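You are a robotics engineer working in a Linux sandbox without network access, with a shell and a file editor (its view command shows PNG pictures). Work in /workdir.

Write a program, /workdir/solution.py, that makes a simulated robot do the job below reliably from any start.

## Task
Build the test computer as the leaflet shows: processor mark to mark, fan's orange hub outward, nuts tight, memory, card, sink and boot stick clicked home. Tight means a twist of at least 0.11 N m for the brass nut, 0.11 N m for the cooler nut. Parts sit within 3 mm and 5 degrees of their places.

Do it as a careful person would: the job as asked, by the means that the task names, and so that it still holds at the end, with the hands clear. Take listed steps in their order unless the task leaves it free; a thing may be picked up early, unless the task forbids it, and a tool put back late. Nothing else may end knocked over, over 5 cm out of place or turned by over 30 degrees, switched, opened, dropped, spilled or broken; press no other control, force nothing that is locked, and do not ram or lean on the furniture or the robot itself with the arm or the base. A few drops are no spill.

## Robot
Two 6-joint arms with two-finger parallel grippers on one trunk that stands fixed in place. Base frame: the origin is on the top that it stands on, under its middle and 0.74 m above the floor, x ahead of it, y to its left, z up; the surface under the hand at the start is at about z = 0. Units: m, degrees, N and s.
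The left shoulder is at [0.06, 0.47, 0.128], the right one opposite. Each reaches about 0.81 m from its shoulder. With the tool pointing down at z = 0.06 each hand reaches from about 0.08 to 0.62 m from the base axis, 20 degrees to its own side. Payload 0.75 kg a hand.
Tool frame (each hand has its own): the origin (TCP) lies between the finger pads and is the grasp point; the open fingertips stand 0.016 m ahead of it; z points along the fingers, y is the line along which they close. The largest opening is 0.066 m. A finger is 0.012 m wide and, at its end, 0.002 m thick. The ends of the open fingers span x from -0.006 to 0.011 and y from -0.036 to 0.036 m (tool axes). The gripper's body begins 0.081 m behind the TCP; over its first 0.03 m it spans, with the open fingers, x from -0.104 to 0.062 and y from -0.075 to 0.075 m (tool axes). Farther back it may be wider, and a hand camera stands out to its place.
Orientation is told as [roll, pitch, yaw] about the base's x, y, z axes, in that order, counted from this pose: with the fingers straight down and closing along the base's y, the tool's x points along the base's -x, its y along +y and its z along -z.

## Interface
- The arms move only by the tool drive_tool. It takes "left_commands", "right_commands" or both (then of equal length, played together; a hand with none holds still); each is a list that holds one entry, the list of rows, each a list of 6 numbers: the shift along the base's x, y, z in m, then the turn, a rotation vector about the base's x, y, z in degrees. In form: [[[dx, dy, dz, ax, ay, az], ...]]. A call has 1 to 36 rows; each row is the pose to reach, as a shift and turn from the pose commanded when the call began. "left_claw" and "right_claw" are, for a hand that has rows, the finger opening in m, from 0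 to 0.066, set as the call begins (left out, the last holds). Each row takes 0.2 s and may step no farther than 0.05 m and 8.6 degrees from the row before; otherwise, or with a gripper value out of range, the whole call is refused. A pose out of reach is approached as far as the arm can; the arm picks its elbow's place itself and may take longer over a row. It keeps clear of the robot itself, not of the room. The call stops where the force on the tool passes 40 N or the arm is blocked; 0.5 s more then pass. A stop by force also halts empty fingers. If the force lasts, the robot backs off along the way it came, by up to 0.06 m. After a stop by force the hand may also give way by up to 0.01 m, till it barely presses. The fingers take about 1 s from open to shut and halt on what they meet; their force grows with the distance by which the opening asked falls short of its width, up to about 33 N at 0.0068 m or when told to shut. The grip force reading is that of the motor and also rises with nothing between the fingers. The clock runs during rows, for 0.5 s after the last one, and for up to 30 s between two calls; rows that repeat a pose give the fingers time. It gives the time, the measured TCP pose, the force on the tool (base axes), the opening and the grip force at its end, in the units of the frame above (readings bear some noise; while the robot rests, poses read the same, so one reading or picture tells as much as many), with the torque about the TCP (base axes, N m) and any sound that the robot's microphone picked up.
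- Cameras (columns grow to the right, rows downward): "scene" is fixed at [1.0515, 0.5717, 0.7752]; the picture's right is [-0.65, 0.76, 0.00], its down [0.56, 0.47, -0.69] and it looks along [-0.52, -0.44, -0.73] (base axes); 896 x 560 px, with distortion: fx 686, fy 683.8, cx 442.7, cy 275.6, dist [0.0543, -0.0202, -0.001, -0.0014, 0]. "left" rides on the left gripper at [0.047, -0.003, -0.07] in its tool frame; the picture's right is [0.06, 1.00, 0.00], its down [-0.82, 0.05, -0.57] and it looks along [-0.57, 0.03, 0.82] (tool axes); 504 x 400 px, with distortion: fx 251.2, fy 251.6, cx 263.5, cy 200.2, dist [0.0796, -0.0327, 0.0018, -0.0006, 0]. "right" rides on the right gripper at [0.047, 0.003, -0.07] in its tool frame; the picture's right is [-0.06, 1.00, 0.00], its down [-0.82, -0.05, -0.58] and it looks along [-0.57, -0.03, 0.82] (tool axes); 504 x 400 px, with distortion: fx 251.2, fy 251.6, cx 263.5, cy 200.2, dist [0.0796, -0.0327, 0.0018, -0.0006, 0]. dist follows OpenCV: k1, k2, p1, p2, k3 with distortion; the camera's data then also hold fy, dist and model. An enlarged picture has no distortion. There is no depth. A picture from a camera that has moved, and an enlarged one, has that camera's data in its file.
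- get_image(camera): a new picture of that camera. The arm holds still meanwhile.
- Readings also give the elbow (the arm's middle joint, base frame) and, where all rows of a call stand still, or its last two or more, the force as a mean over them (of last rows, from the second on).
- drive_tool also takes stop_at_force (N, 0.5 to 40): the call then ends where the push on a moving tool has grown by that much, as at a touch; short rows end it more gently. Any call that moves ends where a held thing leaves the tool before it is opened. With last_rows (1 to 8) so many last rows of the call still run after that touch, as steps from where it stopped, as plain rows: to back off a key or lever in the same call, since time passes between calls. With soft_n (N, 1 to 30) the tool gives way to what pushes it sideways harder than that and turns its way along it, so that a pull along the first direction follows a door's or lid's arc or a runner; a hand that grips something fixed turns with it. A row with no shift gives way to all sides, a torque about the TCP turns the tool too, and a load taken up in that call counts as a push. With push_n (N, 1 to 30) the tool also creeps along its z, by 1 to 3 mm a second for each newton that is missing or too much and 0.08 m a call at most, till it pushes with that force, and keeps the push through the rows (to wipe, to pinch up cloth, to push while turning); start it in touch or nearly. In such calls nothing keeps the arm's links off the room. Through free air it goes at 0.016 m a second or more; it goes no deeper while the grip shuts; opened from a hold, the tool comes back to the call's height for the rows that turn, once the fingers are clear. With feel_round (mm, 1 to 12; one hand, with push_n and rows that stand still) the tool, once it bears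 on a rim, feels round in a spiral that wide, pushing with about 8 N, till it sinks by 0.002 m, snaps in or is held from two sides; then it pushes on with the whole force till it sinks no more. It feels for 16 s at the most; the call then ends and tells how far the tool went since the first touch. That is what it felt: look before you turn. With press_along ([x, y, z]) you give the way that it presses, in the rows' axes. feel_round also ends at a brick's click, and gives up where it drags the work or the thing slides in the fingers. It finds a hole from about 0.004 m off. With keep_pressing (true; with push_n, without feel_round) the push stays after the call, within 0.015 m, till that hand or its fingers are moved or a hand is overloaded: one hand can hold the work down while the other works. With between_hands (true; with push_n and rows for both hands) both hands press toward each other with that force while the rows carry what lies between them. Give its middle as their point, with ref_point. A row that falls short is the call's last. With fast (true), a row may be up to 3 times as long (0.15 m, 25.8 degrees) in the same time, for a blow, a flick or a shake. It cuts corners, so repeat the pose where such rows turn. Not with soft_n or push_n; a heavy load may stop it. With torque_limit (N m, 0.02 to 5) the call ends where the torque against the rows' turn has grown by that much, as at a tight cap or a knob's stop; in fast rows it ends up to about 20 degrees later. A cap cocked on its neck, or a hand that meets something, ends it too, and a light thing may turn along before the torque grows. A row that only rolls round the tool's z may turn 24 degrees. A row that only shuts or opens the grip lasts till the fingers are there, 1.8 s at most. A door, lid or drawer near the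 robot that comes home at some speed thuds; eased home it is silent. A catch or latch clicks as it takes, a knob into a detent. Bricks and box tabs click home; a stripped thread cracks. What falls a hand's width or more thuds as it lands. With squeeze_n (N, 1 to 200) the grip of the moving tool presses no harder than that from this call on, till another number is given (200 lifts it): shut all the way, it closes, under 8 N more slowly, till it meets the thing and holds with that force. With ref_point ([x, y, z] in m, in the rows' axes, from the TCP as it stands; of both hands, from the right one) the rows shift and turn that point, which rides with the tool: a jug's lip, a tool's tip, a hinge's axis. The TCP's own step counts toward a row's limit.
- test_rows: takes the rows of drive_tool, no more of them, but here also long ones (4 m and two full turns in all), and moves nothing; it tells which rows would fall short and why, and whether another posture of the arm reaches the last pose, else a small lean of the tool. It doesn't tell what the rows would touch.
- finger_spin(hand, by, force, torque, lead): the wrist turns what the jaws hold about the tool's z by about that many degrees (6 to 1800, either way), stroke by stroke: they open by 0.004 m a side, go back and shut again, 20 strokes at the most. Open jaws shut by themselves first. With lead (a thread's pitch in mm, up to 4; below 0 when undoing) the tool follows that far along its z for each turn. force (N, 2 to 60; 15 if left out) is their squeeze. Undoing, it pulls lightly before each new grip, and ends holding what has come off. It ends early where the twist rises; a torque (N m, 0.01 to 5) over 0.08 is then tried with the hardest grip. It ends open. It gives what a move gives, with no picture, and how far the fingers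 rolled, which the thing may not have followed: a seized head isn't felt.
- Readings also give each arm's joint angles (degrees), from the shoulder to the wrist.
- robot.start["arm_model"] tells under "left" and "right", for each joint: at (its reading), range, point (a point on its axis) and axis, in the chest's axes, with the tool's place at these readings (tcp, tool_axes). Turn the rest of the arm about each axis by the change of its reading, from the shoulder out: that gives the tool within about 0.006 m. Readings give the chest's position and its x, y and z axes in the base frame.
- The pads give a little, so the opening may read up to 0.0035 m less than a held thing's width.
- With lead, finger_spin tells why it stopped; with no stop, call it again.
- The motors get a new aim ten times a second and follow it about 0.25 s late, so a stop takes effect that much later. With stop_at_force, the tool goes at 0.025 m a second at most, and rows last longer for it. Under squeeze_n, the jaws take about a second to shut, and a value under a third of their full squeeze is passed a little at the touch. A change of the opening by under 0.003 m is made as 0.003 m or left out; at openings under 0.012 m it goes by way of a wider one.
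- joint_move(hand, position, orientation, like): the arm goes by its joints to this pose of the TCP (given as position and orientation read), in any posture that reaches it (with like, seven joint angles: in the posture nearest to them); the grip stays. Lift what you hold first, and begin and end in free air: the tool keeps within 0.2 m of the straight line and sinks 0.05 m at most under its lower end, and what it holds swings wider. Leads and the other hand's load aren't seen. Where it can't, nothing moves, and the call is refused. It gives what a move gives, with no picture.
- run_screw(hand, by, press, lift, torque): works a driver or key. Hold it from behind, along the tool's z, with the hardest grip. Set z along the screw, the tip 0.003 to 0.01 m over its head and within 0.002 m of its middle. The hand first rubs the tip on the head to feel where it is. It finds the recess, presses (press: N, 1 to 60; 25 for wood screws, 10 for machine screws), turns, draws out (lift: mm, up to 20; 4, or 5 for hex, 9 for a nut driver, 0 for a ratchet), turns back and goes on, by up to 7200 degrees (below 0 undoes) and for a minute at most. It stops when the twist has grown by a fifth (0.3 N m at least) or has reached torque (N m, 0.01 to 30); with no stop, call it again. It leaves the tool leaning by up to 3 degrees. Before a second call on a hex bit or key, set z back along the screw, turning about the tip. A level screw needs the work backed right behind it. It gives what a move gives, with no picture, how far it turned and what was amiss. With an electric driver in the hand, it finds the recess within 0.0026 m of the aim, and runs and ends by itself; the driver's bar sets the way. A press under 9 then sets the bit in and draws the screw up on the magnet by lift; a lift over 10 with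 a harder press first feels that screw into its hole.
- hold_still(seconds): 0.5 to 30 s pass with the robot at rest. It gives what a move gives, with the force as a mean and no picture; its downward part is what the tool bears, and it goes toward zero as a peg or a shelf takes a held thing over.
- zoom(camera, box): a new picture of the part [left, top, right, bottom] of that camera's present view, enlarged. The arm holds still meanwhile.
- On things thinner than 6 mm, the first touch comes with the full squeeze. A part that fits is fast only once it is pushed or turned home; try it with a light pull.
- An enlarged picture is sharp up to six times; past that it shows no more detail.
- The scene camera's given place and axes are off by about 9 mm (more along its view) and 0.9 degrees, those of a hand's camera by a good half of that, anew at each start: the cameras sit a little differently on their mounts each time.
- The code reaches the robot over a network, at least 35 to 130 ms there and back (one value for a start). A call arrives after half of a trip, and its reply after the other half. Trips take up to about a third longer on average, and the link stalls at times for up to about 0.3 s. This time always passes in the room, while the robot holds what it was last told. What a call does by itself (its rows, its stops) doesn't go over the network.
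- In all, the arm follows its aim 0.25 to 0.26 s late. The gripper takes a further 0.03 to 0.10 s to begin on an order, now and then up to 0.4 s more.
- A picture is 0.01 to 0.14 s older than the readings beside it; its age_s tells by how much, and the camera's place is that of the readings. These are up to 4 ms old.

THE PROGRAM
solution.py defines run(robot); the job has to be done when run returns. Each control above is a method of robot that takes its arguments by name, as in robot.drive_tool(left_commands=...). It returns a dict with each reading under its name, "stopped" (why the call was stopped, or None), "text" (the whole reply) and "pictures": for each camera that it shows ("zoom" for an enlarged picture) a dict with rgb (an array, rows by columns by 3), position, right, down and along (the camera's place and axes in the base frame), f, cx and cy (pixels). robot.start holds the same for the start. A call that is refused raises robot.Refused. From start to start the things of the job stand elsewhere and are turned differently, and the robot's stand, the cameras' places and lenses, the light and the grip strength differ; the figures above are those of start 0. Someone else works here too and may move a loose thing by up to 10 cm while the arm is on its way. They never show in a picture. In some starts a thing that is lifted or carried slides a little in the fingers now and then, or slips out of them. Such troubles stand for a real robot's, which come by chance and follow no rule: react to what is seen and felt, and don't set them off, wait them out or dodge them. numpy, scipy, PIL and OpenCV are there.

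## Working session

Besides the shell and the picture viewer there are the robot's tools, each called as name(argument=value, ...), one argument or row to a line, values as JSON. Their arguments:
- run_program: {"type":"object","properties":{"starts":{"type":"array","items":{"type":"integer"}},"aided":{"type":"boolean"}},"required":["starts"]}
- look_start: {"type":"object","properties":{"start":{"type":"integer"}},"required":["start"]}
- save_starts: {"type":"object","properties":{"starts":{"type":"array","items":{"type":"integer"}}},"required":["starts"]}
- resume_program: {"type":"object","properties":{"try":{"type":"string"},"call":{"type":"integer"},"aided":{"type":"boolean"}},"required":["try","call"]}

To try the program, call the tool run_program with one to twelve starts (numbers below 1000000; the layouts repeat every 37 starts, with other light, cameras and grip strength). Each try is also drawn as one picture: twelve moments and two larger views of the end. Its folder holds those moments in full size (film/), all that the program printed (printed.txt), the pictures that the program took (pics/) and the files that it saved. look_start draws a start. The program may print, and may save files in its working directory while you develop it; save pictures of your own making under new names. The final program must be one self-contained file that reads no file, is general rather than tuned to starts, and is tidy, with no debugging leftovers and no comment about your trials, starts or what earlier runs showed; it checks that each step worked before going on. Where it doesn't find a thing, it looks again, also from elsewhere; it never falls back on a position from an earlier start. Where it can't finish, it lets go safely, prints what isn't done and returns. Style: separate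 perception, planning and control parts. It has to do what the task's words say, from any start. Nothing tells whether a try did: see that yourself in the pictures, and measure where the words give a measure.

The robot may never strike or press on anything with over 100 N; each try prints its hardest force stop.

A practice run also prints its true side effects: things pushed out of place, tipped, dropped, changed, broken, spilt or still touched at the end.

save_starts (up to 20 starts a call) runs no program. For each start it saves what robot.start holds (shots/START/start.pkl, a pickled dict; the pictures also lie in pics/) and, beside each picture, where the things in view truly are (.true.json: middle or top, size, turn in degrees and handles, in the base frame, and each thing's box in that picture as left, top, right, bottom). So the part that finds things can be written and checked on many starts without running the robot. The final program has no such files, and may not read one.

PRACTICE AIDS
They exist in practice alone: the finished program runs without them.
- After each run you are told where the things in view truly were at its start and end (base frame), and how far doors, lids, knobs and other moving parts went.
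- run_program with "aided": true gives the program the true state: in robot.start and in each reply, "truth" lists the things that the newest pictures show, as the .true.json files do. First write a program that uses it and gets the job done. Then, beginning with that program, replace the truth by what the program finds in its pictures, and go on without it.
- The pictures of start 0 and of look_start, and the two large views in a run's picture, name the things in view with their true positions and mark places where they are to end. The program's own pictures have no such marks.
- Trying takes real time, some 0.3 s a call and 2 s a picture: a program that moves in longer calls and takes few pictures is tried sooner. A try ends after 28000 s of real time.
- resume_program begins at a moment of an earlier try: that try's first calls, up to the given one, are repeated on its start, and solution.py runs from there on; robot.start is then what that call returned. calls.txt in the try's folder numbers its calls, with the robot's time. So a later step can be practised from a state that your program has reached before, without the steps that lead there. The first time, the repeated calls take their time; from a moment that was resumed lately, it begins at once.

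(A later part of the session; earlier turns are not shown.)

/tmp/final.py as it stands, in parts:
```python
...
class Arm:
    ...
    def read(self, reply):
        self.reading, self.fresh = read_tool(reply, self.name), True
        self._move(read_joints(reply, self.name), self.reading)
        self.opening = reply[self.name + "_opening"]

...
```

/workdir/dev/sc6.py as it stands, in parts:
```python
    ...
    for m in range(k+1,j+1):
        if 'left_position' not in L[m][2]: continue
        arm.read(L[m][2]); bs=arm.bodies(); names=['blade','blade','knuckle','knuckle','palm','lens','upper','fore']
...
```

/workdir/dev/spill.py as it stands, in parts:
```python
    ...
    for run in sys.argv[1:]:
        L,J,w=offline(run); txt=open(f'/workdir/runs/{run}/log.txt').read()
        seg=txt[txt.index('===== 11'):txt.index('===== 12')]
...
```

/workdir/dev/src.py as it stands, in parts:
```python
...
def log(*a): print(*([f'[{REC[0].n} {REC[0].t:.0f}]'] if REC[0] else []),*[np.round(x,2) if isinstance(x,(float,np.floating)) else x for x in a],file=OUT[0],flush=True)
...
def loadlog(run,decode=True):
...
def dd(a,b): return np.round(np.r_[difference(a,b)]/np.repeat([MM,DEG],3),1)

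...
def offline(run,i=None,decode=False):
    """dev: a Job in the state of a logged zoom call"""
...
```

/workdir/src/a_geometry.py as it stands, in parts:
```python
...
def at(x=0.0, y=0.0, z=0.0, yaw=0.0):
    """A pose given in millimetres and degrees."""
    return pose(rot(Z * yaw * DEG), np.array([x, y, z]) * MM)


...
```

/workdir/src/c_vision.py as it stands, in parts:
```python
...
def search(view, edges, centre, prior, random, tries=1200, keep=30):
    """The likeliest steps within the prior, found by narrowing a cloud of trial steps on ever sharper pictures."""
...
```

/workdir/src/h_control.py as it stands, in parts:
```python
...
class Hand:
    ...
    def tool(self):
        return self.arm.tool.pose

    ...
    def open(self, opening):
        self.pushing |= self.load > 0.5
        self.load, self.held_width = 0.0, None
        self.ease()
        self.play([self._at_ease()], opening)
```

```bash
cd /workdir; cat src/g_planning.py | head -420
```

```text
# ======================================================================================
# Planning: which hand takes a part how, and by which way the arm goes
# ======================================================================================

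USABLE_STRETCH = 0.597
TAKING, LEAVING, STAND_OFF, HEADROOM = 3 * MM, 2.5 * MM, 4 * MM, 11 * MM
BOARD_SPOTS = ((-54, 25, 0), (-54, -5, 0), (-54, 55, 0), (-54, 80, 0), (60, 12, 0), (-10, -66, 0), (-15, 60, 0))
PEDESTALS = ((5, 101.8, 31), (-12, 101.8, 31), (22, 101.8, 31))
PULLS = np.array([[-30, -21, 0], [-31, 17, 0]]) * MM
ASIDE_XS, ASIDE_YS = (-230, -175, -60, 40), (170, 300, 400, 500)
PLATE_SPOTS = ((-25, 125, 12), (-70, 135, 12), (-20, 105, 12))


class Trouble(Exception):
    """A step didn't work out."""


class NoRoute(Trouble):
    """No grasp brings a part from where it is to its seat."""


class NoRoom(Trouble):
    """No hand gets at a thing."""


def posture_cost(arm, tools):
    """How awkward tool poses are for an arm; infinite where it can't take them."""
    joints, stretch = arm.joints_for(tools)
    cost = 0.09 / np.maximum(FULL_STRETCH + 0.005 - stretch, 0.001) + 0.5 * (joints[..., 3] / (90 * DEG)) ** 2
    cost += (np.maximum(38 * DEG - joints[..., 4], 0) / (12 * DEG)) ** 2 + 0.3 * (joints[..., 5] / (150 * DEG)) ** 4
    cost += (np.maximum(joints[..., 2] - 145 * DEG, 0) / (7 * DEG)) ** 2
    return np.where((stretch < USABLE_STRETCH) & ((joints > JOINT_LOW) & (joints < JOINT_HIGH)).all(axis=-1), cost, np.inf)


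def lean_cost(tools):
    """Hands and cameras that look straight down work best."""
    sight = 0.82 * tools[..., 2, 2] - 0.57 * tools[..., 2, 0]
    lean, slant = (np.arccos(np.clip(-cosine, -1, 1)) for cosine in (tools[..., 2, 2], sight))
    return (lean / (30 * DEG)) ** 2 + 0.5 * (slant / (60 * DEG)) ** 2


def closeness_cost(bodies, obstacles, least, ample):
    free = gap(skin(bodies), obstacles, ample)
    if free < max(0.5 * least - 1.2 * MM, -0.2 * MM):
        return np.inf
    return 2 * ((ample - free) / (ample - least)) ** 2 + 2 * max(least - free, 0) / MM


def hand_cost(tool, opening, obstacles, leeway=0.0):
    """How cramped a hand is among obstacles, if the fingertips want some more leeway; infinite where it touches one."""
    bodies = hand_bodies(tool, opening)
    cost = closeness_cost(bodies[2:], obstacles, 2 * MM, 12 * MM)
    return cost if cost == np.inf else cost + 0.5 * closeness_cost(bodies[:2], obstacles, 0.3 * MM + leeway, 2.5 * MM + leeway)


def repeat_cost(arm, tools):
    """Tool poses like those that an arm has tried in vain are shunned, the more so the oftener it has."""
    count = sum((np.linalg.norm(tools[..., :3, 3] - tried[:3, 3], axis=-1) < 8 * MM)
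                & (np.abs(tools[..., :3, 1] @ tried[:3, 1]) > 0.94) for tried in arm.tried)
    return np.maximum(2 * count - 1, 0) ** 2


def link_cost(arm, tool, obstacles):
    """How close an arm's links come to the obstacles other than the first, which is the table, and its hand to its plinth."""
    cost = closeness_cost(list(zip(LINKS, arm.links_at(arm.joints_for(tool)[0]))), obstacles[1:], 10 * MM, 30 * MM)
    if np.linalg.norm(tool[:3, 3] - arm.shoulder.pose[:3, 3]) < 0.35:
        cost += closeness_cost(hand_bodies(tool, WIDEST), [arm.plinth], 20 * MM, 35 * MM)
    return cost


@dataclass
class Stance:
    """An arm with a grasp on a part that stands at a place."""
    arm: Arm
    grasp: np.ndarray
    width: float
    place: np.ndarray
    cost: float

    @property
    def tool(self):
        return self.place @ self.grasp


def roomy_opening(world, part, stance, tools=None):
    """A comfortable opening for fingers in a stance, or as near to it as they get without reaching over something else."""
    def is_free(margin):
        hands = [body for tool in ([stance.tool] if tools is None else tools) for height in (0, 0.012)
                 for body in hand_bodies(raised(height)(tool), opened(stance.width, margin + 2.5 * MM))]
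        return gap(skin(hands), obstacles, MM) > 0.15 * MM

    obstacles = world.obstacles([part]) + [(part.shape, stance.place)]
    return opened(stance.width, max(takewhile(is_free, np.array([4, 5.5, 7]) * MM), default=TAKING))


def pivot_cost(kind, places, tools):
    """How hard a part's weight tries to swing it about the line between the pads, or to prise them apart."""
    lever = places[..., :3, :3] @ kind.middle + places[..., :3, 3] - tools[..., :3, :3] @ PAD - tools[..., :3, 3]
    torque = kind.weight * np.cross(lever, Z)
    return ((torque * tools[..., :3, 1]).sum(axis=-1) / 0.03) ** 2 + (np.linalg.norm(torque, axis=-1) / 0.17) ** 6


class Access:
    """What each of some grasps costs one arm, at the best of some places of the part and through moves from there."""

    def __init__(self, arm, kind, grasps, places, moves, obstacles, margin):
        self.arm, self.kind, self.grasps, self.places = arm, kind, grasps, np.array(places)
        self.moves, self.obstacles, self.margin, self.known = moves, obstacles, margin, {}
        self.tools = np.array([[move(place) @ grasps.tools for move in moves] for place in places])
        self.rough = posture_cost(arm, self.tools).max(axis=1) + lean_cost(self.tools[:, 0])
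        self.rough += pivot_cost(kind, self.places[:, None], self.tools[:, 0]) + grasps.costs / 2
        self.rough += repeat_cost(arm, self.tools[:, 0])
        self.leeway = 1.6 * MM if kind.screws and margin == TAKING else 0.0

    @property
    def least(self):
        return self.rough.min(axis=0)

    def only(self, place, turns=(at(),)):
        """The access at one of the places, where the part may stand in some turns."""
        places = [self.places[place] @ turn for turn in turns]
        return Access(self.arm, self.kind, self.grasps, places, self.moves, self.obstacles, self.margin)

    def crowding(self, place, index):
        tools = self.tools[place, :, index]
        key = fingerprint(tools[0])
            opening = opened(self.grasps.widths[index], self.margin)
            cost = 0.0 if self.grasps.free(index, self.kind.shape) else np.inf
            for tool in tools:
                cost = cost if cost == np.inf else max(cost, hand_cost(tool, opening, self.obstacles, self.leeway))
            if cost < np.inf:
                shut = hand_bodies(tools[0], self.grasps.widths[index])[:2]
                cost = max(cost, 0.5 * closeness_cost(shut, self.obstacles, 0.3 * MM, 2.5 * MM))
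                cost += link_cost(self.arm, tools[0], self.obstacles)
            self.known[key] = cost

    def stance(self, index):
        best, cost = 0, np.inf
        for place in np.argsort(self.rough[:, index]):
            if self.rough[place, index] >= cost:
                break
            total = self.rough[place, index] + self.crowding(place, index)
            if total < cost:
                best, cost = place, total
        return Stance(self.arm, self.grasps.tools[index], self.grasps.widths[index], self.places[best], cost)


class Anyhow:
    """Stands in for an Access where an arm only holds a part for a while, so that its grasp has to suit no place."""

    def __init__(self, arm, kind, obstacles):
        self.arm, self.kind, self.grasps, self.obstacles = arm, kind, kind.grasps, obstacles
        self.least = kind.grasps.costs / 2

    def stance(self, index):
        cost = self.least[index] if self.grasps.free(index, self.kind.shape) else np.inf
        return Stance(self.arm, self.grasps.tools[index], self.grasps.widths[index], None, cost)


@dataclass
class Route:
    """A part's way to its seat: stances for taking and leaving it in turn. Hands may meet in the air."""
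    stances: list
    extra: float = 0.0
    in_air: bool = False

    @property
    def cost(self):
        return sum(stance.cost for stance in self.stances) + self.extra


NO_ROUTE = Route([], 60.0)


def cheaper(*routes):
    return min(routes, key=lambda route: route.cost)


def direct_route(take, leave, best):
    """One grasp that serves at both ends, if that beats the best route so far."""
    first = take.least
    bounds = first + leave.least
    for rank, index in enumerate(np.argsort(bounds)):
        if bounds[index] >= best.cost * (0.92 - rank / 1500 if best.stances else 1):
            break
        end = leave.stance(index)
        if end.cost + first[index] < best.cost:
            best = cheaper(best, Route([take.stance(index), end]))
    return best


def set_down_route(take, drop, lift, leave, best, extra=3.0):
    """The part is set down at one of the places that drop and lift share, and taken anew."""
    first, second = (take.least + drop.rough).min(axis=1), (lift.rough + leave.least).min(axis=1)
    bounds = np.minimum(first, take.least.min() + 8 if take.kind.screws else np.inf) + second + extra
    for rank, place in enumerate(np.argsort(bounds)[:30]):
        if bounds[place] >= (0.85 - 0.02 * rank * bool(best.stances)) * best.cost:
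            break
        there = direct_route(take, drop.only(place, take.kind.alike), Route([], best.cost - second[place] - extra))
        if there.stances:
            onward = direct_route(lift.only(place), leave, Route([], best.cost - there.cost - extra))
            if onward.stances:
                best = Route(there.stances + onward.stances, extra)
    return best


def backed(tool, distance):
    return tool @ shift(-Z * distance)


def clash_cost(shape, giving, taking, room=TAKING):
    """How close two hands come to each other as one takes a part over and the other draws back."""
    cost = 0.0
    for backs in ((0, 0), (0, 0.018), (0.018, 0), (0, 0.04), (0.04, 0)):
        first, second = (hand_bodies(backed(stance.grasp, back), opened(stance.width, margin))
                         for stance, back, margin in zip((giving, taking), backs, (LEAVING, room)))
        if gap(skin(first + second, 2), [(shape, at())], MM) < MM:
            return np.inf
        cost = max(cost, closeness_cost(first[2:], second, 7 * MM, 20 * MM) + closeness_cost(first[:2], second, 3 * MM, 10 * MM))
        if cost == np.inf:
            break
    return cost


def meeting_opening(shape, giving, taking):
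    """The widest opening of the taking hand that brings the hands hardly closer to each other."""
    least = clash_cost(shape, giving, taking)
    margins = (margin for margin in np.array([9, 7, 5]) * MM if clash_cost(shape, giving, taking, margin) < least + 1)
    return opened(taking.width, next(margins, TAKING))


def meeting(world, kind, giving, taking, obstacles):
    """Stances of the two hands at the best place in the air for passing a part."""
    across = unit(giving.grasp[:3, 2] - taking.grasp[:3, 2])
    middle = (giving.grasp[:3, 3] + taking.grasp[:3, 3]) / 2
    ahead = -Y * giving.arm.side
    lined = Rotation.align_vectors([ahead], [across])[0].as_matrix()
    turns = [rot(Z * yaw * DEG) @ rot(X * tip * DEG) @ rot(ahead * roll * DEG) @ lined
             for yaw, tip, roll in product((-20, 0, 20), (-25, 0, 25), range(0, 360, 20))]
    spots = list(product((0.34, 0.42), (-0.08, 0, 0.08), (0.23, 0.29)))
    places = world.stand.pose @ np.array([shift(spot) @ pose(turn) @ shift(-middle) for spot in spots for turn in turns])
    costs = np.zeros((2, len(places)))
    for cost, stance in zip(costs, (giving, taking)):
        tools = places @ stance.grasp
        cost += np.maximum(posture_cost(stance.arm, tools), posture_cost(stance.arm, backed(tools, 0.05)))
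        cost += 0.05 * lean_cost(tools) + pivot_cost(kind, places, tools)
    for index in np.argsort(costs.sum(axis=0))[:25]:
        if costs[:, index].sum() == np.inf:
            break
        pair = [Stance(stance.arm, stance.grasp, stance.width, places[index], cost)
                for stance, cost in zip((giving, taking), costs[:, index])]
        left, right = (stance.arm.bodies(stance.arm.joints_for(stance.tool)[0]) for stance in pair)
        moving = skin(left + right + [(kind.shape, places[index])], 3)
        if min(gap(moving, obstacles, 0.03), gap(skin(left[-2:], 2), right, 0.03), gap(skin(right[-2:], 2), left, 0.03)) >= 0.03:
            return pair
    return None


def passing_costs(giving, taking):
    """For each pair of two hands' grasps, roughly how awkward it is to hold a part with both."""
    def apart(point):
        ends = [grasps.tools[:, :3] @ np.r_[point, 1] for grasps in (giving, taking)]
        return np.linalg.norm(ends[0][:, None] - ends[1][None], axis=2)

    palms = apart(-0.1 * Z)
    crossed = np.abs(giving.tools[:, :3, 1] @ taking.tools[:, :3, 1].T) < 0.2
    crossed &= giving.tools[:, :3, 2] @ taking.tools[:, :3, 2].T < -0.5
    return np.where((palms > 0.1) & (crossed | (apart(PAD) > 0.009)), (np.maximum(0.16 - palms, 0) / 0.03) ** 2, np.inf)


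def air_route(world, take, leave, best, extra=3.0):
    """The part passes from one hand to the other in the air."""
    extras = extra + passing_costs(take.grasps, leave.grasps)
    least, stances, effort = (take.least, leave.least), ({}, {}), 0
    bounds = least[0][:, None] + least[1][None] + extras + 3
    while bounds.min() < best.cost - 0.5 and effort < (400 if best.stances else 1500):
        pair = np.unravel_index(bounds.argmin(), bounds.shape)
        fresh = [side for side in (0, 1) if pair[side] not in stances[side]]
        if fresh:
            side, index = fresh[0], pair[fresh[0]]
            stances[side][index] = (take, leave)[side].stance(index)
            (bounds, bounds.T)[side][index] += stances[side][index].cost - least[side][index]
            effort += 0.2
            continue
        bounds[pair], giving, taking = np.inf, stances[0][pair[0]], stances[1][pair[1]]
        route = Route([giving, taking], extras[pair] + clash_cost(take.kind.shape, giving, taking), True)
        effort += 1
        if route.cost + 3 < best.cost - 0.5:
            meet = meeting(world, take.kind, giving, taking, leave.obstacles)
            effort += 15
            if meet:
                route.stances[1:1] = meet
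                best = cheaper(best, route)
    return best


def relay_route(world, take, leave):
    """The other hand holds the part for a while, so that the first one can take it anew."""
    helper = Anyhow(world.other(take.arm), take.kind, leave.obstacles)
    helper.least = helper.least + ((take.least - take.least.min())[:, None] + passing_costs(take.grasps, helper.grasps)).min(axis=0)
    for _ in range(8):
        onward = air_route(world, helper, leave, NO_ROUTE)
        if not onward.stances:
            break
        unlike = np.abs(helper.grasps.tools - onward.stances[0].grasp)
        chosen = copy(helper)
        chosen.least = np.where(unlike.max(axis=(1, 2)) == 0, helper.least, np.inf)
        there = air_route(world, take, chosen, NO_ROUTE)
        if there.stances:
            return Route(there.stances + onward.stances[1:], there.extra + onward.extra, True)
        helper.least = np.where((unlike[:, :3, 3].max(axis=1) < 6 * MM) & (unlike.max(axis=(1, 2)) < 0.4), np.inf, helper.least)
    return NO_ROUTE


def stands_firm(relief, shape, place):
    """Whether a shape is borne on all sides of its middle, even if it is set down a little off."""
    foot = shape.skin[shape.skin[:, 2] < 0.3 * MM] @ place[:3, :3].T
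    reaches = foot @ np.array([rot(Z * turn * DEG)[0] for turn in range(0, 360, 30)]).T
    borne = [relief.under(place[:3, 3] + foot + 3 * MM * slip) > place[2, 3] - MM for slip in (X, -X, Y, -Y)]
    return all(each.any() and reaches[each].max(axis=0).min() > 3.5 * MM for each in borne)


def parking_places(world, part, obstacles):
    """Places on the board and on the frame's plate where a part may stand for a while, and that have a roomy way down.
    The card stands on its end, on a tray."""
    if part.kind is CARD:
        on_end = pose(rot(X * 90 * DEG), -Z * part.shape.low[1]) @ shift(-part.kind.middle * [1, 0, 1])
        places = [at(x, y, TRAY_FLOOR, yaw) @ on_end for x, y, yaw in product((-20, 30, 80), (-260, -320, -380), range(0, 360, 30))]
        return [place for place in places if gap(carry(place, part.shape.skin) + 9 * MM * Z, obstacles, 8 * MM) >= 8 * MM]
    bases = [world.frame.pose @ at(*spot) for spot in PLATE_SPOTS]
    if world.board.parent is world.frame:
        spots = BOARD_SPOTS + (PEDESTALS if part.shape.high[2] < 0.02 else ())
        spots += tuple(product((-45, -10, 55), (-66, -35, 20, 50, 68), [0])) if part.kind.screws else ()
        bases += [world.board.pose @ at(*spot) for spot in spots]
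    if world.cooler.parent is world.board and part.kind.screws:
        bases.append(world.cooler.pose @ at(z=106.1))
    places = [base @ at(yaw=yaw) for base in bases for yaw in np.arange(0, 360 / len(part.kind.alike), 15)]
    points, relief = part.shape.skin[::len(part.shape.skin) // 500 + 1], Relief(obstacles, BENCH_LOW, BENCH_HIGH)
    column = np.concatenate([np.r_[points[::3], part.shape.corners] + height * Z for height in np.arange(0.025, 0.15, 0.025)])
    return [place for place in places if gap(carry(place, points) + 2.5 * MM * Z, obstacles, 2.4 * MM) >= 2.4 * MM
            and gap(carry(place, column), obstacles, HEADROOM) >= HEADROOM and stands_firm(relief, part.shape, place)]


def held_grasp(world, part):
    return Grasps(inverse(part.local)[None], np.array([world.holder(part).opening + MM]), np.zeros(1), {0: True})


def takings(world, part, grasps, obstacles):
    """Each arm's access to a part where it lies. The fingers may cant one that has play in its holder."""
    cants = (0, -part.kind.play, part.kind.play) if part.kind.play and not part.moved else (0,)
    places = [part.pose @ turn_about(Y * cant * DEG, 3.5 * MM * Z) for cant in cants]
    takes = [Access(arm, part.kind, grasps, places, [raised(0), raised(0.03)], obstacles, TAKING) for arm in world.arms.values()]
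    for take in takes:
        take.rough[1:] += 2
    return takes


def plan_route(world, part, seat):
    """The easiest way to bring a part from where it lies, or from the hand that has it, to its seat."""
    kind, obstacles, holder = part.kind, world.obstacles(world.family(part)), world.holder(part)
    parking = cache(lambda: parking_places(world, part, obstacles) if kind.stands or kind is CARD else [])

    def leaving(arm, grasps):
        moves = [raised(kind.let_go * MM), raised((kind.mouth + 10) * MM)]
        return Access(arm, kind, grasps, [seat.pose @ turn for turn in kind.alike], moves, obstacles, LEAVING)

    def better(best, takes):
        for take in takes:
            best = direct_route(take, leaves[take.arm] if take.grasps is kind.grasps else leaving(take.arm, take.grasps), best)
        for take, leave in sorted(product(takes, leaves.values()), key=lambda pair: pair[0].least.min() + pair[1].least.min()):
            least = take.least.min() + leave.least.min()
            if least + 7 < best.cost and parking():
                drop = Access(take.arm, kind, take.grasps, parking(), [raised(0)], obstacles, LEAVING)
                lift = Access(leave.arm, kind, leave.grasps, parking(), [raised(0)], obstacles, TAKING)
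                best = set_down_route(take, drop, lift, leave, best)
            if take.arm is not leave.arm and least + 9 < best.cost:
                best = air_route(world, take, leave, best, 6.0 if kind.stands else 3.0)
        return best

    leaves = {arm: leaving(arm, kind.grasps) for arm in world.arms.values()}
    if holder:
        takes = [Access(holder, kind, held_grasp(world, part), [part.pose], [raised(0)], [], 0)]
        takes[0].rough[:] = 0
    else:
        takes = takings(world, part, kind.grasps, obstacles)
    best = better(NO_ROUTE, takes)
    lying = not holder and part.moved and best.cost > 25 and kind.lying_grasps(part.pose)
    if lying:
        takes = takings(world, part, lying, obstacles) + takes
        best = better(best, takes[:2])
    for take in takes:
        if best.cost > 45 and take.least.min() + leaves[take.arm].least.min() < 30:
            best = cheaper(best, relay_route(world, take, leaves[take.arm]))
    if not best.stances:
        raise NoRoute(f"no way to bring the {part.name} to its place")
    return best


def plan_stroke(world, nut, seat):
    """The best long clockwise stroke about a seated nut: the stance where it starts, and its angle."""
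    step, count = 7.5, 48
    every, obstacles = nut.kind.grasps, world.obstacles([nut])
    chosen = (every.tools[:, 1, 1] > 0.999) & (every.costs < 0.5)
    grasps = Grasps(every.tools[chosen], every.widths[chosen], every.costs[chosen])
    places = [seat.pose @ at(yaw=-step * index) for index in range(count)]
    runs = (np.arange(count)[:, None] + np.arange(25)) % count

    def best_run(costs, jumps):
        worst = np.maximum.accumulate(np.maximum(costs[runs[:, 1:]], costs[:, None]) + jumps[runs[:, :-1]], axis=1)
        scores = worst + 330 / (step * np.arange(1, 25))
        first, length = np.unravel_index(scores.argmin(), scores.shape)
        return scores.min(), first, step * (length + 1) * DEG

    options = []
    for arm in world.arms.values():
        access = Access(arm, nut.kind, grasps, places, [raised(0)], obstacles, LEAVING)
        joints = arm.joints_for(access.tools[:, 0])[0]
        jumps = np.where(np.abs(np.roll(joints, -1, axis=0) - joints).max(axis=2) > 25 * DEG, np.inf, 0)
```

```bash
cd /workdir; sed -n 128,150p src/b_parts.py; grep -n "" runs/027_start1045/log.txt | sed -n '/===== 4/,$p' | cut -c1-180 | head -22; for s in 1038 1039 1040 1041 1043 1044 1036; do grep -A8 "===== 4" runs/027_start$s/log.txt | grep -E "ROUTE|at grasp|grip|BLOCK" | head -3| cut -c1-150; done; sed -n '/^def raws/,/^def /p' dev/src.py | head -30; ls runs/027_start1042/ov | sed -n 145,156p
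```

```text
            for x, y, (rank, z) in product(xs, ys, enumerate(zs))]


def nut_kind(colour):
    return Kind(nut(colour), [Pinch(Y, 15.7, grid([0], [0], (8, 9.5, 12)))],
                [Pinch(Y, 15.7, grid([0], [0], [7.9])), Pinch(Z, 12.9, grid([0], [0], [6.45]))],
                mouth=7.2, snug=4.2, alike=turns(24), stands=True, screws=True)


BOARD = Kind(board(), [Pinch(Y, 44.5, grid([3.4], [0], (4.8, 5.6, 6.4), (3.4, 0)), 45),
                       Pinch(X, 44.5, grid([20], [16.6], (4.8, 5.6, 6.4), (20, 0)), 45)], [], mouth=9, weight=3)
BRASS_NUT, COOLER_NUT = nut_kind(BRASS), nut_kind(GUNMETAL)
NUT_FLIP = turn_about(X * np.pi, 7.9 * MM * Z)
COIN = Kind(coin(), [Pinch(X, 3.2, grid([0], [0], (15, 17, 19)), 0)], [Pinch(Y, 20, grid([0], [0], [10]))],
            mouth=8.4, alike=turns(24, X, (0, 0, 10)), play=4.5)
SINK = Kind(sink(), [Pinch(X, 24, grid([0], (0, -9, 9), (9, 12))), Pinch(Y, 36, grid([0], [0], (9, 12)))],
            [Pinch(axis, width, grid([0], [0], [8.5])) for axis, width in ((X, 24), (Y, 36), (Z, 17))],
            mouth=3.5, snug=1.1, alike=turns(2), clicks=True, stands=True)
PROCESSOR = Kind(processor(), [Pinch(axis, 35, grid([0], [0], (5.6, 6.3, 7, 7.6)), 40) for axis in (X, Y)],
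                 [Pinch(axis, 35, grid([0], [0], [2.3])) for axis in (X, Y)], mouth=2, twins=turns(4), stands=True)
CONTACT_FRAME = Kind(
    contact_frame(),
    [Pinch(Y, 56, grid((0, -18, 18), [0], (5, 5.8, 6.6))), Pinch(X, 56, grid([0], (0, -18, 18), (5, 5.8, 6.6))),
318:[322 545] ===== 4 chipset sink
319:[322 545] ROUTE chipset sink [('l', 8, 15), ('l', 4, 15), ('r', 2, 22), ('r', 3, 22)] False
320:[326 560]    #151 left trays: ok s=0.57 n=332 z=2.1 [ 0.7 -0.4  0.2] [-0.2  0.1 -0.2]
321:[326 560]    #152 left chipset sink: ok s=0.88 n=589 z=2.8 [-1.1  1.  -0.2] [ 0.3 -0.1  0.4]
322:[328 563] BLOCKED [ -2.72   2.96 -11.03] [ 6.55 -2.18 14.5 ]
323:[330 564]    #153 left trays: ok s=0.63 n=318 z=1.0 [ 0.1 -0.1  0.3] [-0.  0. -0.]
324:[330 564]    #154 left chipset sink: ok s=0.90 n=594 z=2.0 [-0.1  0.  -0.5] [ 0.6  0.1 -0. ]
325:[333 567] BLOCKED [ -0.87   1.52 -10.74] [-8.05  2.01 13.1 ]
326:[335 568]    #155 left trays: ok s=0.65 n=313 z=1.0 [0.2 0.2 0.3] [-0.  0. -0.]
327:[335 568]    #156 left chipset sink: ok s=0.89 n=592 z=0.8 [ 0.   0.1 -0.1] [0.2 0.  0. ]
328:[337 570] BLOCKED [ -0.96   1.75 -10.64] [-8.87  3.   11.5 ]
329:[338 571] TROUBLE Missing("the fingers don't get round the chipset sink") 
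330:[341 573]    #157 scene frame: ok s=0.66 n=544 z=0.3 [-0.4  0.2  0. ] [-0.  0.  0.]
331:[343 578]    #158 scene trays: ok s=0.72 n=408 z=0.3 [ 0. -0.  0.] [ 0. -0. -0.]
332:[343 578] guess chipset sink [ 84. 295.  15.] 0.6 177 2.29 2.29
333:[343 578] guess chipset sink [107. 294.  21.] 0.58 129 2.26 2.26
334:[343 578] guess chipset sink [101. 294.  17.] 0.68 127 2.7 2.7
335:[343 578] guess chipset sink [ 91. 300.   4.] 0.83 203 2.79 2.79
336:[343 578] guess chipset sink [ 90. 301.  19.] 0.79 101 2.74 2.74
337:[343 578] guess chipset sink [ 91. 300.   4.] 0.83 197 2.72 2.72
338:[343 578] guess chipset sink [ 92. 289.  23.] 0.52 170 2.0 2.0
339:[343 578] guess chipset sink [ 90. 302.  19.] 0.77 106 2.79 2.79
[329 496] ROUTE chipset sink [('l', 2, 22), ('l', 3, 23)] False
[335 508] at grasp False [-0.22  0.17 -0.17] [-1.6  1.1  2.6]
[336 508] grip chipset sink 22.7 24.0 33.6
[334 539] ROUTE chipset sink [('l', 8, 15), ('l', 3, 15), ('r', 2, 30), ('r', 3, 30)] False
[344 561] at grasp False [-1.33  0.83 -3.03] [ 8.3 -4.9  5.1]
[344 561] BLOCKED [-1.33  0.83 -3.03] [ 8.3 -4.9  5.1]
[334 541] ROUTE chipset sink [('l', 10, 30), ('l', 9, 30)] False
[343 563] at grasp False [-0.42  0.31 -2.86] [ 7.1  -5.71 -1.09]
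[343 563] BLOCKED [-0.42  0.31 -2.86] [ 7.1  -5.71 -1.09]
[345 533] ROUTE chipset sink [('l', 10, 15), ('l', 3, 15), ('r', 2, 22), ('r', 4, 22)] False
[352 554] at grasp False [-0.14  0.01  0.  ] [ 8.49 -5.82  2.19]
[353 555] grip chipset sink 22.8 24.0 32.3
[311 521] ROUTE chipset sink [('l', 10, 0), ('l', 4, 0), ('r', 7, 52), ('r', 9, 52)] False
[319 553] at grasp False [-0.01 -0.1  -0.15] [ 1.9  -0.8  -0.71]
[320 554] grip chipset sink 34.8 36.0 33.3
[322 528] ROUTE chipset sink [('l', 3, 30), ('l', 3, 30), ('l', 3, 23), ('l', 4, 23)] False
[330 546] at grasp False [-0.13  1.36 -1.54] [0.09 0.2  3.2 ]
[331 547] grip chipset sink 34.8 36.0 33.0
[357 595] ROUTE chipset sink [('l', 11, 37), ('l', 8, 38)] False
[367 613] at grasp False [-1.1   0.74 -3.06] [ 2.  -1.1 -0.9]
[367 613] BLOCKED [-1.1   0.74 -3.06] [ 2.  -1.1 -0.9]
def raws(run,idx,cols=3,name='t',size=(504,396)):
    L=loadlog(run,False) if isinstance(run,str) else run; ims=[]
    for i in idx:
        p=L[i][2]['pictures'].get('zoom')
        if p is None: continue
        im=cv2.imdecode(p['rgb'],1)
        if im.shape[1]>600: im=im[:,90:-90]
        im=cv2.resize(im,size); cv2.putText(im,str(i),(5,20),0,.7,(255,255,0),2); ims.append(im)
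    save(tile(ims,cols),name)

def drop_flat(J,part,xy,rng):
150.jpg
151.jpg
152.jpg
153.jpg
154.jpg
155.jpg
156.jpg
157.jpg
158.jpg
159.jpg
160.jpg
161.jpg
```

```bash
cd /workdir; python3 - <<'E'
import cv2,numpy as np
ims=[]
for s,i in ((1042,151),(1042,153),(1045,152),(1045,154)):
    im=cv2.imread(f'runs/027_start{s}/ov/{i}.jpg'); ims.append(cv2.resize(im,(700,550)))
cv2.imwrite('pics/t.png',np.vstack([np.hstack(ims[:2]),np.hstack(ims[2:])]))
E
grep -n -A22 "^def sink" src/b_parts.py; grep -n -A42 "^def trays\|^def tray" src/b_parts.py src/b_models.py | cut -d- -f3- | head -70; for s in 1036 1039 1040; do grep -A22 "===== 4" runs/027_start$s/log.txt | grep -E "at grasp|grip|BLOCK" | head -5| cut -c1-150; done
```

```text
src/b_models.py:59:def trays():
    solids = [box((-420, 225), (-590, 590), (-20, 0), MAT, False)]
    for side in (1, -1):
        ys = sorted(side * np.array(TRAY_Y))
        solids += [box(TRAY_X, ys, (0, TRAY_FLOOR), GREY)] + walls(TRAY_X, ys, (TRAY_FLOOR, TRAY_RIM), 2.8, GREY)
    holders = [((-90, 235), (44, 16), 14, 3), ((-90, 375), (20.8, 20.8), 9.5, 2.5), ((90, 348), (4.6, 8.5), 14, 2),
               ((10, 300), (38.5, 8.3), 25, 2.8), ((10, 340), (38.5, 8.3), 25, 2.8), ((147, 412), (3.6, 12.1), 11.3, 1.8),
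               ((45, 380), (70, 6.7), 18, 2.8), ((45, 418), (70, 6.7), 18, 2.8)]
    for centre, half, top, wall in holders:
        solids += pocket(centre, half, (TRAY_FLOOR, top), wall, 0.9, SLATE, SLATE)
    solids += [box(about(7 + x, 2.2), about(240, 28.2), (TRAY_FLOOR, 12), SLATE) for x in (-11.3, 11.3)]
    solids += [box(about(83, 11), about(235, 11), (TRAY_FLOOR, 12), SLATE, False),
               box((-117, -109), about(-340, 48), (TRAY_FLOOR, 12), SLATE, False),
               box((-100, -84.5), about(-335, 75), (TRAY_FLOOR, 16), SLATE, False)]
    solids += [box((-8, 142), about(y, 6), (TRAY_FLOOR, 17.8), SLATE, False) for y in (-390, -235)]
    return Shape(solids)


def leaflet():
    face = [[x + back, y, z] for x, z in ((-150, 0), (-270, 285)) for y in (-213, 213) for back in (0, -3)]
    return Shape([Solid(np.array(face, float), WHITE, False), box((-335, -150), (-213, 213), (0, 4), WHITE, False)])


def frame():
    solids = [bevelled((-105, 105), (-165, 165), (4, 12), ALLOY, 1.5),
              box(about(POST[0], 5.8), about(POST[1], 5.8), (12, 138), ALLOY), stud(*POST, 138, 147)]
    solids += [rod(centre, 4.5, (12, 24), BRASS, sides=6) for centre in BOARD_STUDS + STANDOFFS]
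    solids += [stud(*centre, 24, 33) for centre in BOARD_STUDS]
    for centre in BAYS:
        solids += pocket(centre, (39, 8.9), (12, 47), 3.5, 1.7, (68, 66, 65), (68, 66, 65))
    return Shape(solids)


def board():
    solids = [box((-95.4, 95.8), (-114.8, 114.8), (-1.6, 0), DARK_BLUE), box((-92, 94), (-90, 90), (-0.1, 0.01), BLUE),
              spot(-80, -100, 2.4, 0, HOLE), spot(82, 100, 2.4, 0, HOLE),
              patch([(43.8, -40.2), (60.2, -40.2), (60.2, -23.9)], 0, YELLOW),
              box((-58, -48), (-64.2, -30.2), (0, 8.3), WHITE), box((-34.5, 45), (90, 113.6), (0, 31), (160, 160, 160)),
              box(about(20, 19), about(0, 19), (0, 2.7), (80, 80, 82)), box(about(20, 16), about(0, 16), (0, 2.75), BRASS),
              box(about(79, 10), about(45, 15), (0, 1.15), (90, 90, 92))]
    solids += [spot(x, y, 2.85, 0.02, BLACK, 1.4) for x, y in ((-81.3, -82.9), (-81.3, 82.9), (84.2, 82.9))]
    solids += [box(about(-28, 4), about(11 * index, 4), (0, 4.4), (70, 70, 72)) for index in range(-3, 4)]
    solids += [rod((12 + 11 * index, 82), 3.2, (0, 7.8), STEEL, sides=12) for index in range(-3, 4)]
[367 613] at grasp False [-1.1   0.74 -3.06] [ 2.  -1.1 -0.9]
[367 613] BLOCKED [-1.1   0.74 -3.06] [ 2.  -1.1 -0.9]
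[376 620] at grasp False [-0.07 -0.09  2.16] [-8.2   3.9   1.51]
[377 622] grip chipset sink 23.0 24.0 32.9
[344 561] at grasp False [-1.33  0.83 -3.03] [ 8.3 -4.9  5.1]
[344 561] BLOCKED [-1.33  0.83 -3.03] [ 8.3 -4.9  5.1]
[351 566] at grasp False [-0.02 -0.57 -0.75] [ 0.5 -0.3 -4. ]
[352 568] grip chipset sink 22.9 24.0 32.7
[372 598] at grasp False [-0.32  0.54  0.09] [ 2.7  2.3 -0.2]
[343 563] at grasp False [-0.42  0.31 -2.86] [ 7.1  -5.71 -1.09]
[343 563] BLOCKED [-0.42  0.31 -2.86] [ 7.1  -5.71 -1.09]
[351 569] at grasp False [-1.36  0.89 -2.47] [-0.1  0.1  0.7]
[352 570] grip chipset sink 22.7 24.0 33.4
```

View /workdir/pics/t.png

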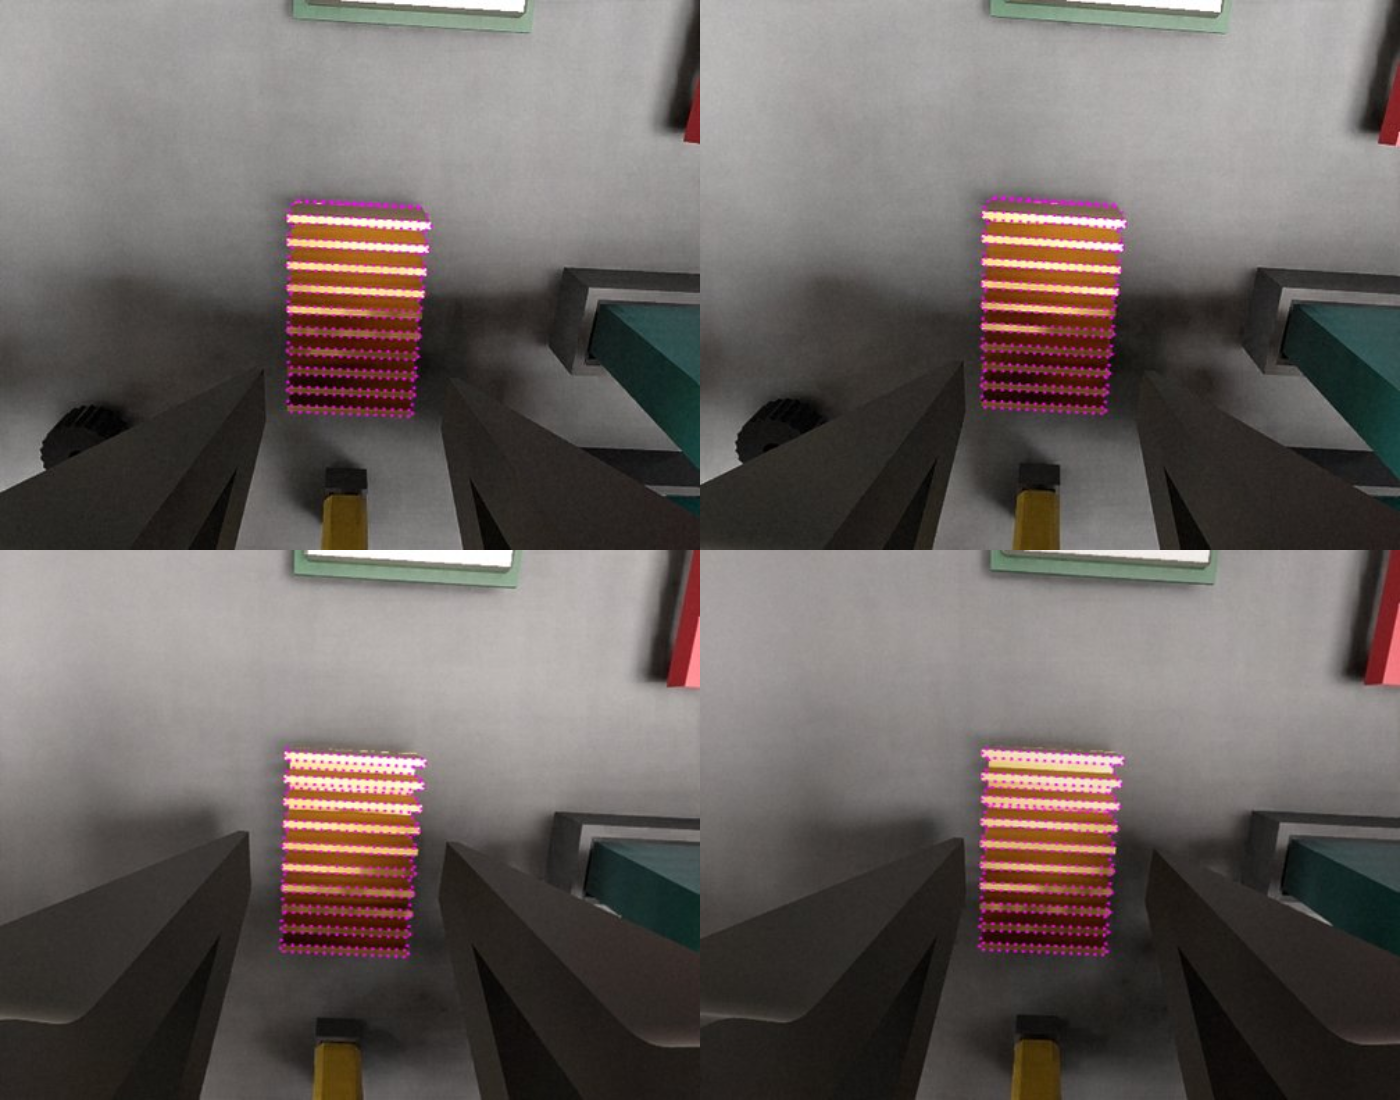

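```bash
cd /workdir; grep -n -B2 -A32 "^PALM\|^FINGER" src/d_kinematics.py src/b_models.py | cut -d- -f3- | head -90; sed -n '/^def offline/,/^def /p' dev/src.py | head -30; grep -n -A12 "^def drive" src/b_models.py; grep -n -A12 "^def hand_bodies" src/*.py
```

```text
27.06, 7.03, -55], [-1.32, -0.11, 15.2]],
                         [[-1.32, -0.11, 15.2], [8.44, -0.11, 15.2]]]) * MM
BLADES = {side: blade(side) for side in (1, -1)}
KNUCKLES = {side: knuckle(side) for side in (1, -1)}
75, 75), (-107, -76), BLACK, False), box((-30, 29), (-26, 26), (-205, -81), BLACK, False),
              box((-106, -58), (-22, 22), (-130, -88), BLACK, False), box((-60, -25), (-12, 12), (-135, -95), BLACK, False)])
LENS = Shape([box((37, 62), (-13, 13), (-92, -68), BLACK, False)])
LINKS = (Shape([box((-25, 25), (-45, 45), (-30, 310), BLACK, False), box((-25, 85), (-45, 45), (270, 325), BLACK, False)]),
         Shape([box((-22, 22), (-32, 32), (-25, 320), BLACK, False)]))
PLINTH = Shape([rod((0, 0), 112, (-128, -108), BLACK, exact=False), rod((0, 0), 65, (-108, 20), BLACK, exact=False)])
BEHIND_LEAFLET = Shape([Solid(np.array([(x, y, z) for x, z in ((-151, 0), (-271, 285), (-420, 285), (-420, 0))
                                        for y in (-213, 213)], float), WHITE, False)])
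PAD = np.array([3.3, 0, 11.3]) * MM
TIP = np.array([[-1.3, 0, 15.3], [8.4, 0, 15.3]]) * MM
NARROWEST, WIDEST = 0.0122, 0.066


def opened(width, margin):
    return float(np.clip(width + 2 * margin, NARROWEST, WIDEST))


def hand_bodies(tool, opening):
    """The two blades first, then the bulkier pieces of a hand."""
    fingers = [(shapes[side], tool @ shift(Y * side * opening / 2)) for shapes in (BLADES, KNUCKLES) for side in (1, -1)]
    return fingers + [(PALM, tool), (LENS, tool)]
def offline(run,i=None,decode=False):
    """dev: a Job in the state of a logged zoom call"""
    L=loadlog(run,decode) if isinstance(run,str) else run
    class R: start=L[0][2]
    J=Job(R,R.start); label(J.world,J.eyes)
    if i is not None:
        while L[i][2].get('snap') is None: i+=1
        restore(J.world,J.skills.hands,L[i][2]['snap'])
    return L,J,J.world
def logged_view(L,w,i):
179:def drive():
180-    labels = [box((-28, 28), about(4.85 * side, 0.03), (38.7, 89), PALE) for side in (1, -1)]
181-    return Shape([bevelled((-35.1, 35.1), (-4.85, 4.85), (0, 100), TEAL, 0.6)] + labels)
182-
183-
184-def blade(side):
185-    """The slim end of a finger in the tool's axes, with the hand shut."""
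186-    corners = [[-1.3, 0, 15.3], [8.4, 0, 15.3], [-1.3, 1.9, 15.3], [8.4, 1.9, 15.3],
187-               [-14.3, 3.5, -20], [15.4, 3.5, -20], [-14.3, 17.4, -20], [15.4, 17.4, -20]]
188-    return Shape([Solid(np.array(corners) * [1, side, 1], BLACK, False)])
189-
190-
191-def knuckle(side):
src/b_models.py:219:def hand_bodies(tool, opening):
src/b_models.py-220-    """The two blades first, then the bulkier pieces of a hand."""
src/b_models.py-221-    fingers = [(shapes[side], tool @ shift(Y * side * opening / 2)) for shapes in (BLADES, KNUCKLES) for side in (1, -1)]
src/b_models.py-222-    return fingers + [(PALM, tool), (LENS, tool)]
```

```bash
cd /workdir; sed -n 190,206p src/b_models.py; cat > dev/bl.py <<'E'
from src import *
import re
for s in (1042,1045,1036,1039,1040,1041,1043,1044):
    run=f'027_start{s}'; txt=open(f'/workdir/runs/{run}/log.txt').read(); txt=txt[txt.index('===== 4'):]
    m=re.search(r'\[(\d+) \d+\] (BLOCKED|grip)',txt); i=int(m.group(1))
    L=loadlog(run,False)
    j=i
    while L[j][2].get('snap') is None: j-=1
    _,J,w=offline(L,j); arm=w.arms['left']; hand=J.skills.hands[arm]
    r=L[i-1][2] if m.group(2)=='grip' else L[i][2]
    if 'left_position' not in r: r=L[i-1][2]
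    names=[k for k in dir(hand) if not k.startswith('_')]
    try: hand.take_in(r)
    except Exception as e:
        if s==1042: print(names,[k for k in dir(arm) if not k.startswith('_')],[k for k in dir(w) if not k.startswith('_')])
    print(s,m.group(2),i,L[i][0],L[i-1][0],r['left_position'],r['left_opening'],dd(at(),arm.tool.pose))
    break
E
timeout 60 ./py dev/bl.py; sed -n '/^class Hand/,/def miss/p' src/h_control.py | head -90
```

```text
def knuckle(side):
    sections = ((-20, (-14.3, 16), (3.5, 17.4)), (-41, (-22, 24), (5.5, 27)), (-54, (-27, 27), (7, 28)),
                (-81, (-22, 22), (7, 30)))
    solids = [box(xs, side * np.array(ys), (z,), None).corners for z, xs, ys in sections]
    return Shape([Solid(np.concatenate(part), BLACK, False) for part in (solids[:2], solids[1:])])


FINGER_EDGES = np.array([[[8.44, 1.83, 15.2], [18.35, 24.06, -35]], [[-27.06, 7.03, -55], [-1.32, -0.11, 15.2]],
                         [[-1.32, -0.11, 15.2], [8.44, -0.11, 15.2]]]) * MM
BLADES = {side: blade(side) for side in (1, -1)}
KNUCKLES = {side: knuckle(side) for side in (1, -1)}
PALM = Shape([box((-26, 26), (-75, 75), (-107, -76), BLACK, False), box((-30, 29), (-26, 26), (-205, -81), BLACK, False),
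              box((-106, -58), (-22, 22), (-130, -88), BLACK, False), box((-60, -25), (-12, 12), (-135, -95), BLACK, False)])
LENS = Shape([box((37, 62), (-13, 13), (-92, -68), BLACK, False)])
LINKS = (Shape([box((-25, 25), (-45, 45), (-30, 310), BLACK, False), box((-25, 85), (-45, 45), (270, 325), BLACK, False)]),
         Shape([box((-22, 22), (-32, 32), (-25, 320), BLACK, False)]))
['arm', 'command', 'ease', 'exact', 'follow', 'force', 'free_twist', 'get_clear', 'haul', 'heard', 'heard_click', 'held_width', 'lead', 'learnt', 'load', 'miss', 'name', 'nudge', 'open', 'play', 'pushing', 'reply', 'robot', 'settle', 'shut', 'slide', 'tool', 'travel', 'twist', 'unsure', 'world'] ['CREEP', 'WOBBLE', 'bodies', 'camera', 'estimate', 'first_reading', 'fresh', 'joints', 'joints_for', 'linkage', 'links_at', 'mount', 'name', 'nominal', 'opening', 'plinth', 'read', 'read_camera', 'reading', 'shoulder', 'side', 'skew', 'skew_doubt', 'tool', 'tried'] ['RESTING', 'arms', 'board', 'bodies', 'boot_stick', 'brass_nuts', 'card', 'coin', 'contact_frame', 'cooler', 'cooler_nuts', 'drives', 'estimate', 'family', 'fan', 'frame', 'holder', 'leaflet', 'memory', 'obstacles', 'other', 'parts', 'processor', 'scene', 'sink', 'stand', 'table', 'things', 'unknown']
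1042 BLOCKED 336 joint_move joint_move [0.5835, 0.295, 0.0337] 0.03 [  88.6  314.7   50.8  123.  -123.6    8.4]
class Hand:
    """Drives one arm. It aims each joint past its goal by the joint's sag and friction, which it learns as it goes."""

    def __init__(self, robot, world, arm):
        self.robot, self.world, self.arm, self.name = robot, world, arm, arm.name
        self.learnt = np.zeros((6, 2))
        self.unsure = np.tile(np.diag(np.radians([0.15, 0.1]) ** 2), (6, 1, 1))
        self.reply, self.heard, self.free_twist = robot.start, "", 0.08
        self.load, self.held_width, self.pushing = 0.0, None, False
        self._lose_track()

    @property
    def tool(self):
        return self.arm.tool.pose

    @property
    def force(self):
        return self.world.stand.pose[:3, :3] @ self.reply[self.name + "_force"]

    @property
    def twist(self):
        """The torque on the tool about the vertical."""
        return self.reply[self.name + "_torque"][2]

    @property
    def heard_click(self):
        return "snap" in self.heard or "click" in self.heard

    def lead(self, joints, heading):
        """How far the motors must aim past the joints to keep them there, or to move them on in the heading."""
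        now = posture(joints)
        weight = now.gravity()
        band = DEAD_BAND + DEAD_BAND_PER_LOAD * np.abs(weight) + self.learnt[:, 1]
        return SAG * weight + self.load * now.jacobian(now.tool[:3, 3])[2] / STIFFNESS + self.learnt[:, 0] + heading * band

    def _learn(self, aim, heading, drift, scatter):
        self.unsure += np.diag([drift, 0.015 * DEG]) ** 2
        miss = aim - self.arm.joints - self.lead(self.arm.joints, heading)
        for joint in np.flatnonzero((heading != 0) & (np.abs(miss) < 0.9 * DEG)):
            row = np.array([1, heading[joint]])
            cross = self.unsure[joint] @ row
            gain = cross / (row @ cross + scatter[joint] ** 2)
            self.learnt[joint] += gain * miss[joint]
            self.unsure[joint] -= np.outer(gain, cross)

    def _row_scatter(self):
        now = posture(self.arm.joints)
        back = np.linalg.pinv(now.jacobian(now.tool[:3, 3]))
        return np.sqrt(np.diag(back @ ROW_SCATTER @ back.T))

    def _pose_for(self, aim):
        return self.arm.nominal @ posture(aim).tool

    def _at_ease(self):
        """The commanded pose under which the arm stays where it is and presses on nothing."""
        return self._pose_for(self.arm.joints + self.lead(self.arm.joints, 0))

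    def _lose_track(self):
        """After a call that moved the commanded pose by itself, guess it from the readings."""
        self.command, self.exact = self._at_ease(), False

    def _call(self, name, **arguments):
        try:
            self.reply = getattr(self.robot, name)(**arguments)
        except self.robot.Refused as refusal:
            raise Refusal(str(refusal)) from refusal
        self.heard += "".join(text for text in self.reply["text"].splitlines() if text.startswith("heard"))
        for arm in self.world.arms.values():
            arm.read(self.reply)
        done = not self.reply["stopped"] and "out of reach" not in self.reply["text"]
        if not done:
            self._lose_track()
        if self.held_width is not None:
            if self.arm.opening < self.held_width - max(1.2 * MM, 0.3 * self.held_width):
                self.load, self.held_width = 0.0, None
                raise Dropped(f"it slipped out of the {self.name} hand")
            if "left the tool" in self.reply["text"]:
                self.shut()
                raise Trouble(f"it came loose in the {self.name} hand")
        return done

    def _jump(self, command):
        """Set the commanded pose outright, which is more exact than rows. Tells whether the robot took the order."""
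        angles = Rotation.from_matrix(command[:3, :3] @ DOWN).as_euler("xyz", degrees=True)
        before = self.command, self.exact
        self.command, self.exact = command, True
        try:
            self._call("joint_move", hand=self.name, position=command[:3, 3].tolist(), orientation=angles.tolist(),
                       like=list(self.reply[self.name + "_joint angles"]))
        except Refusal:
```

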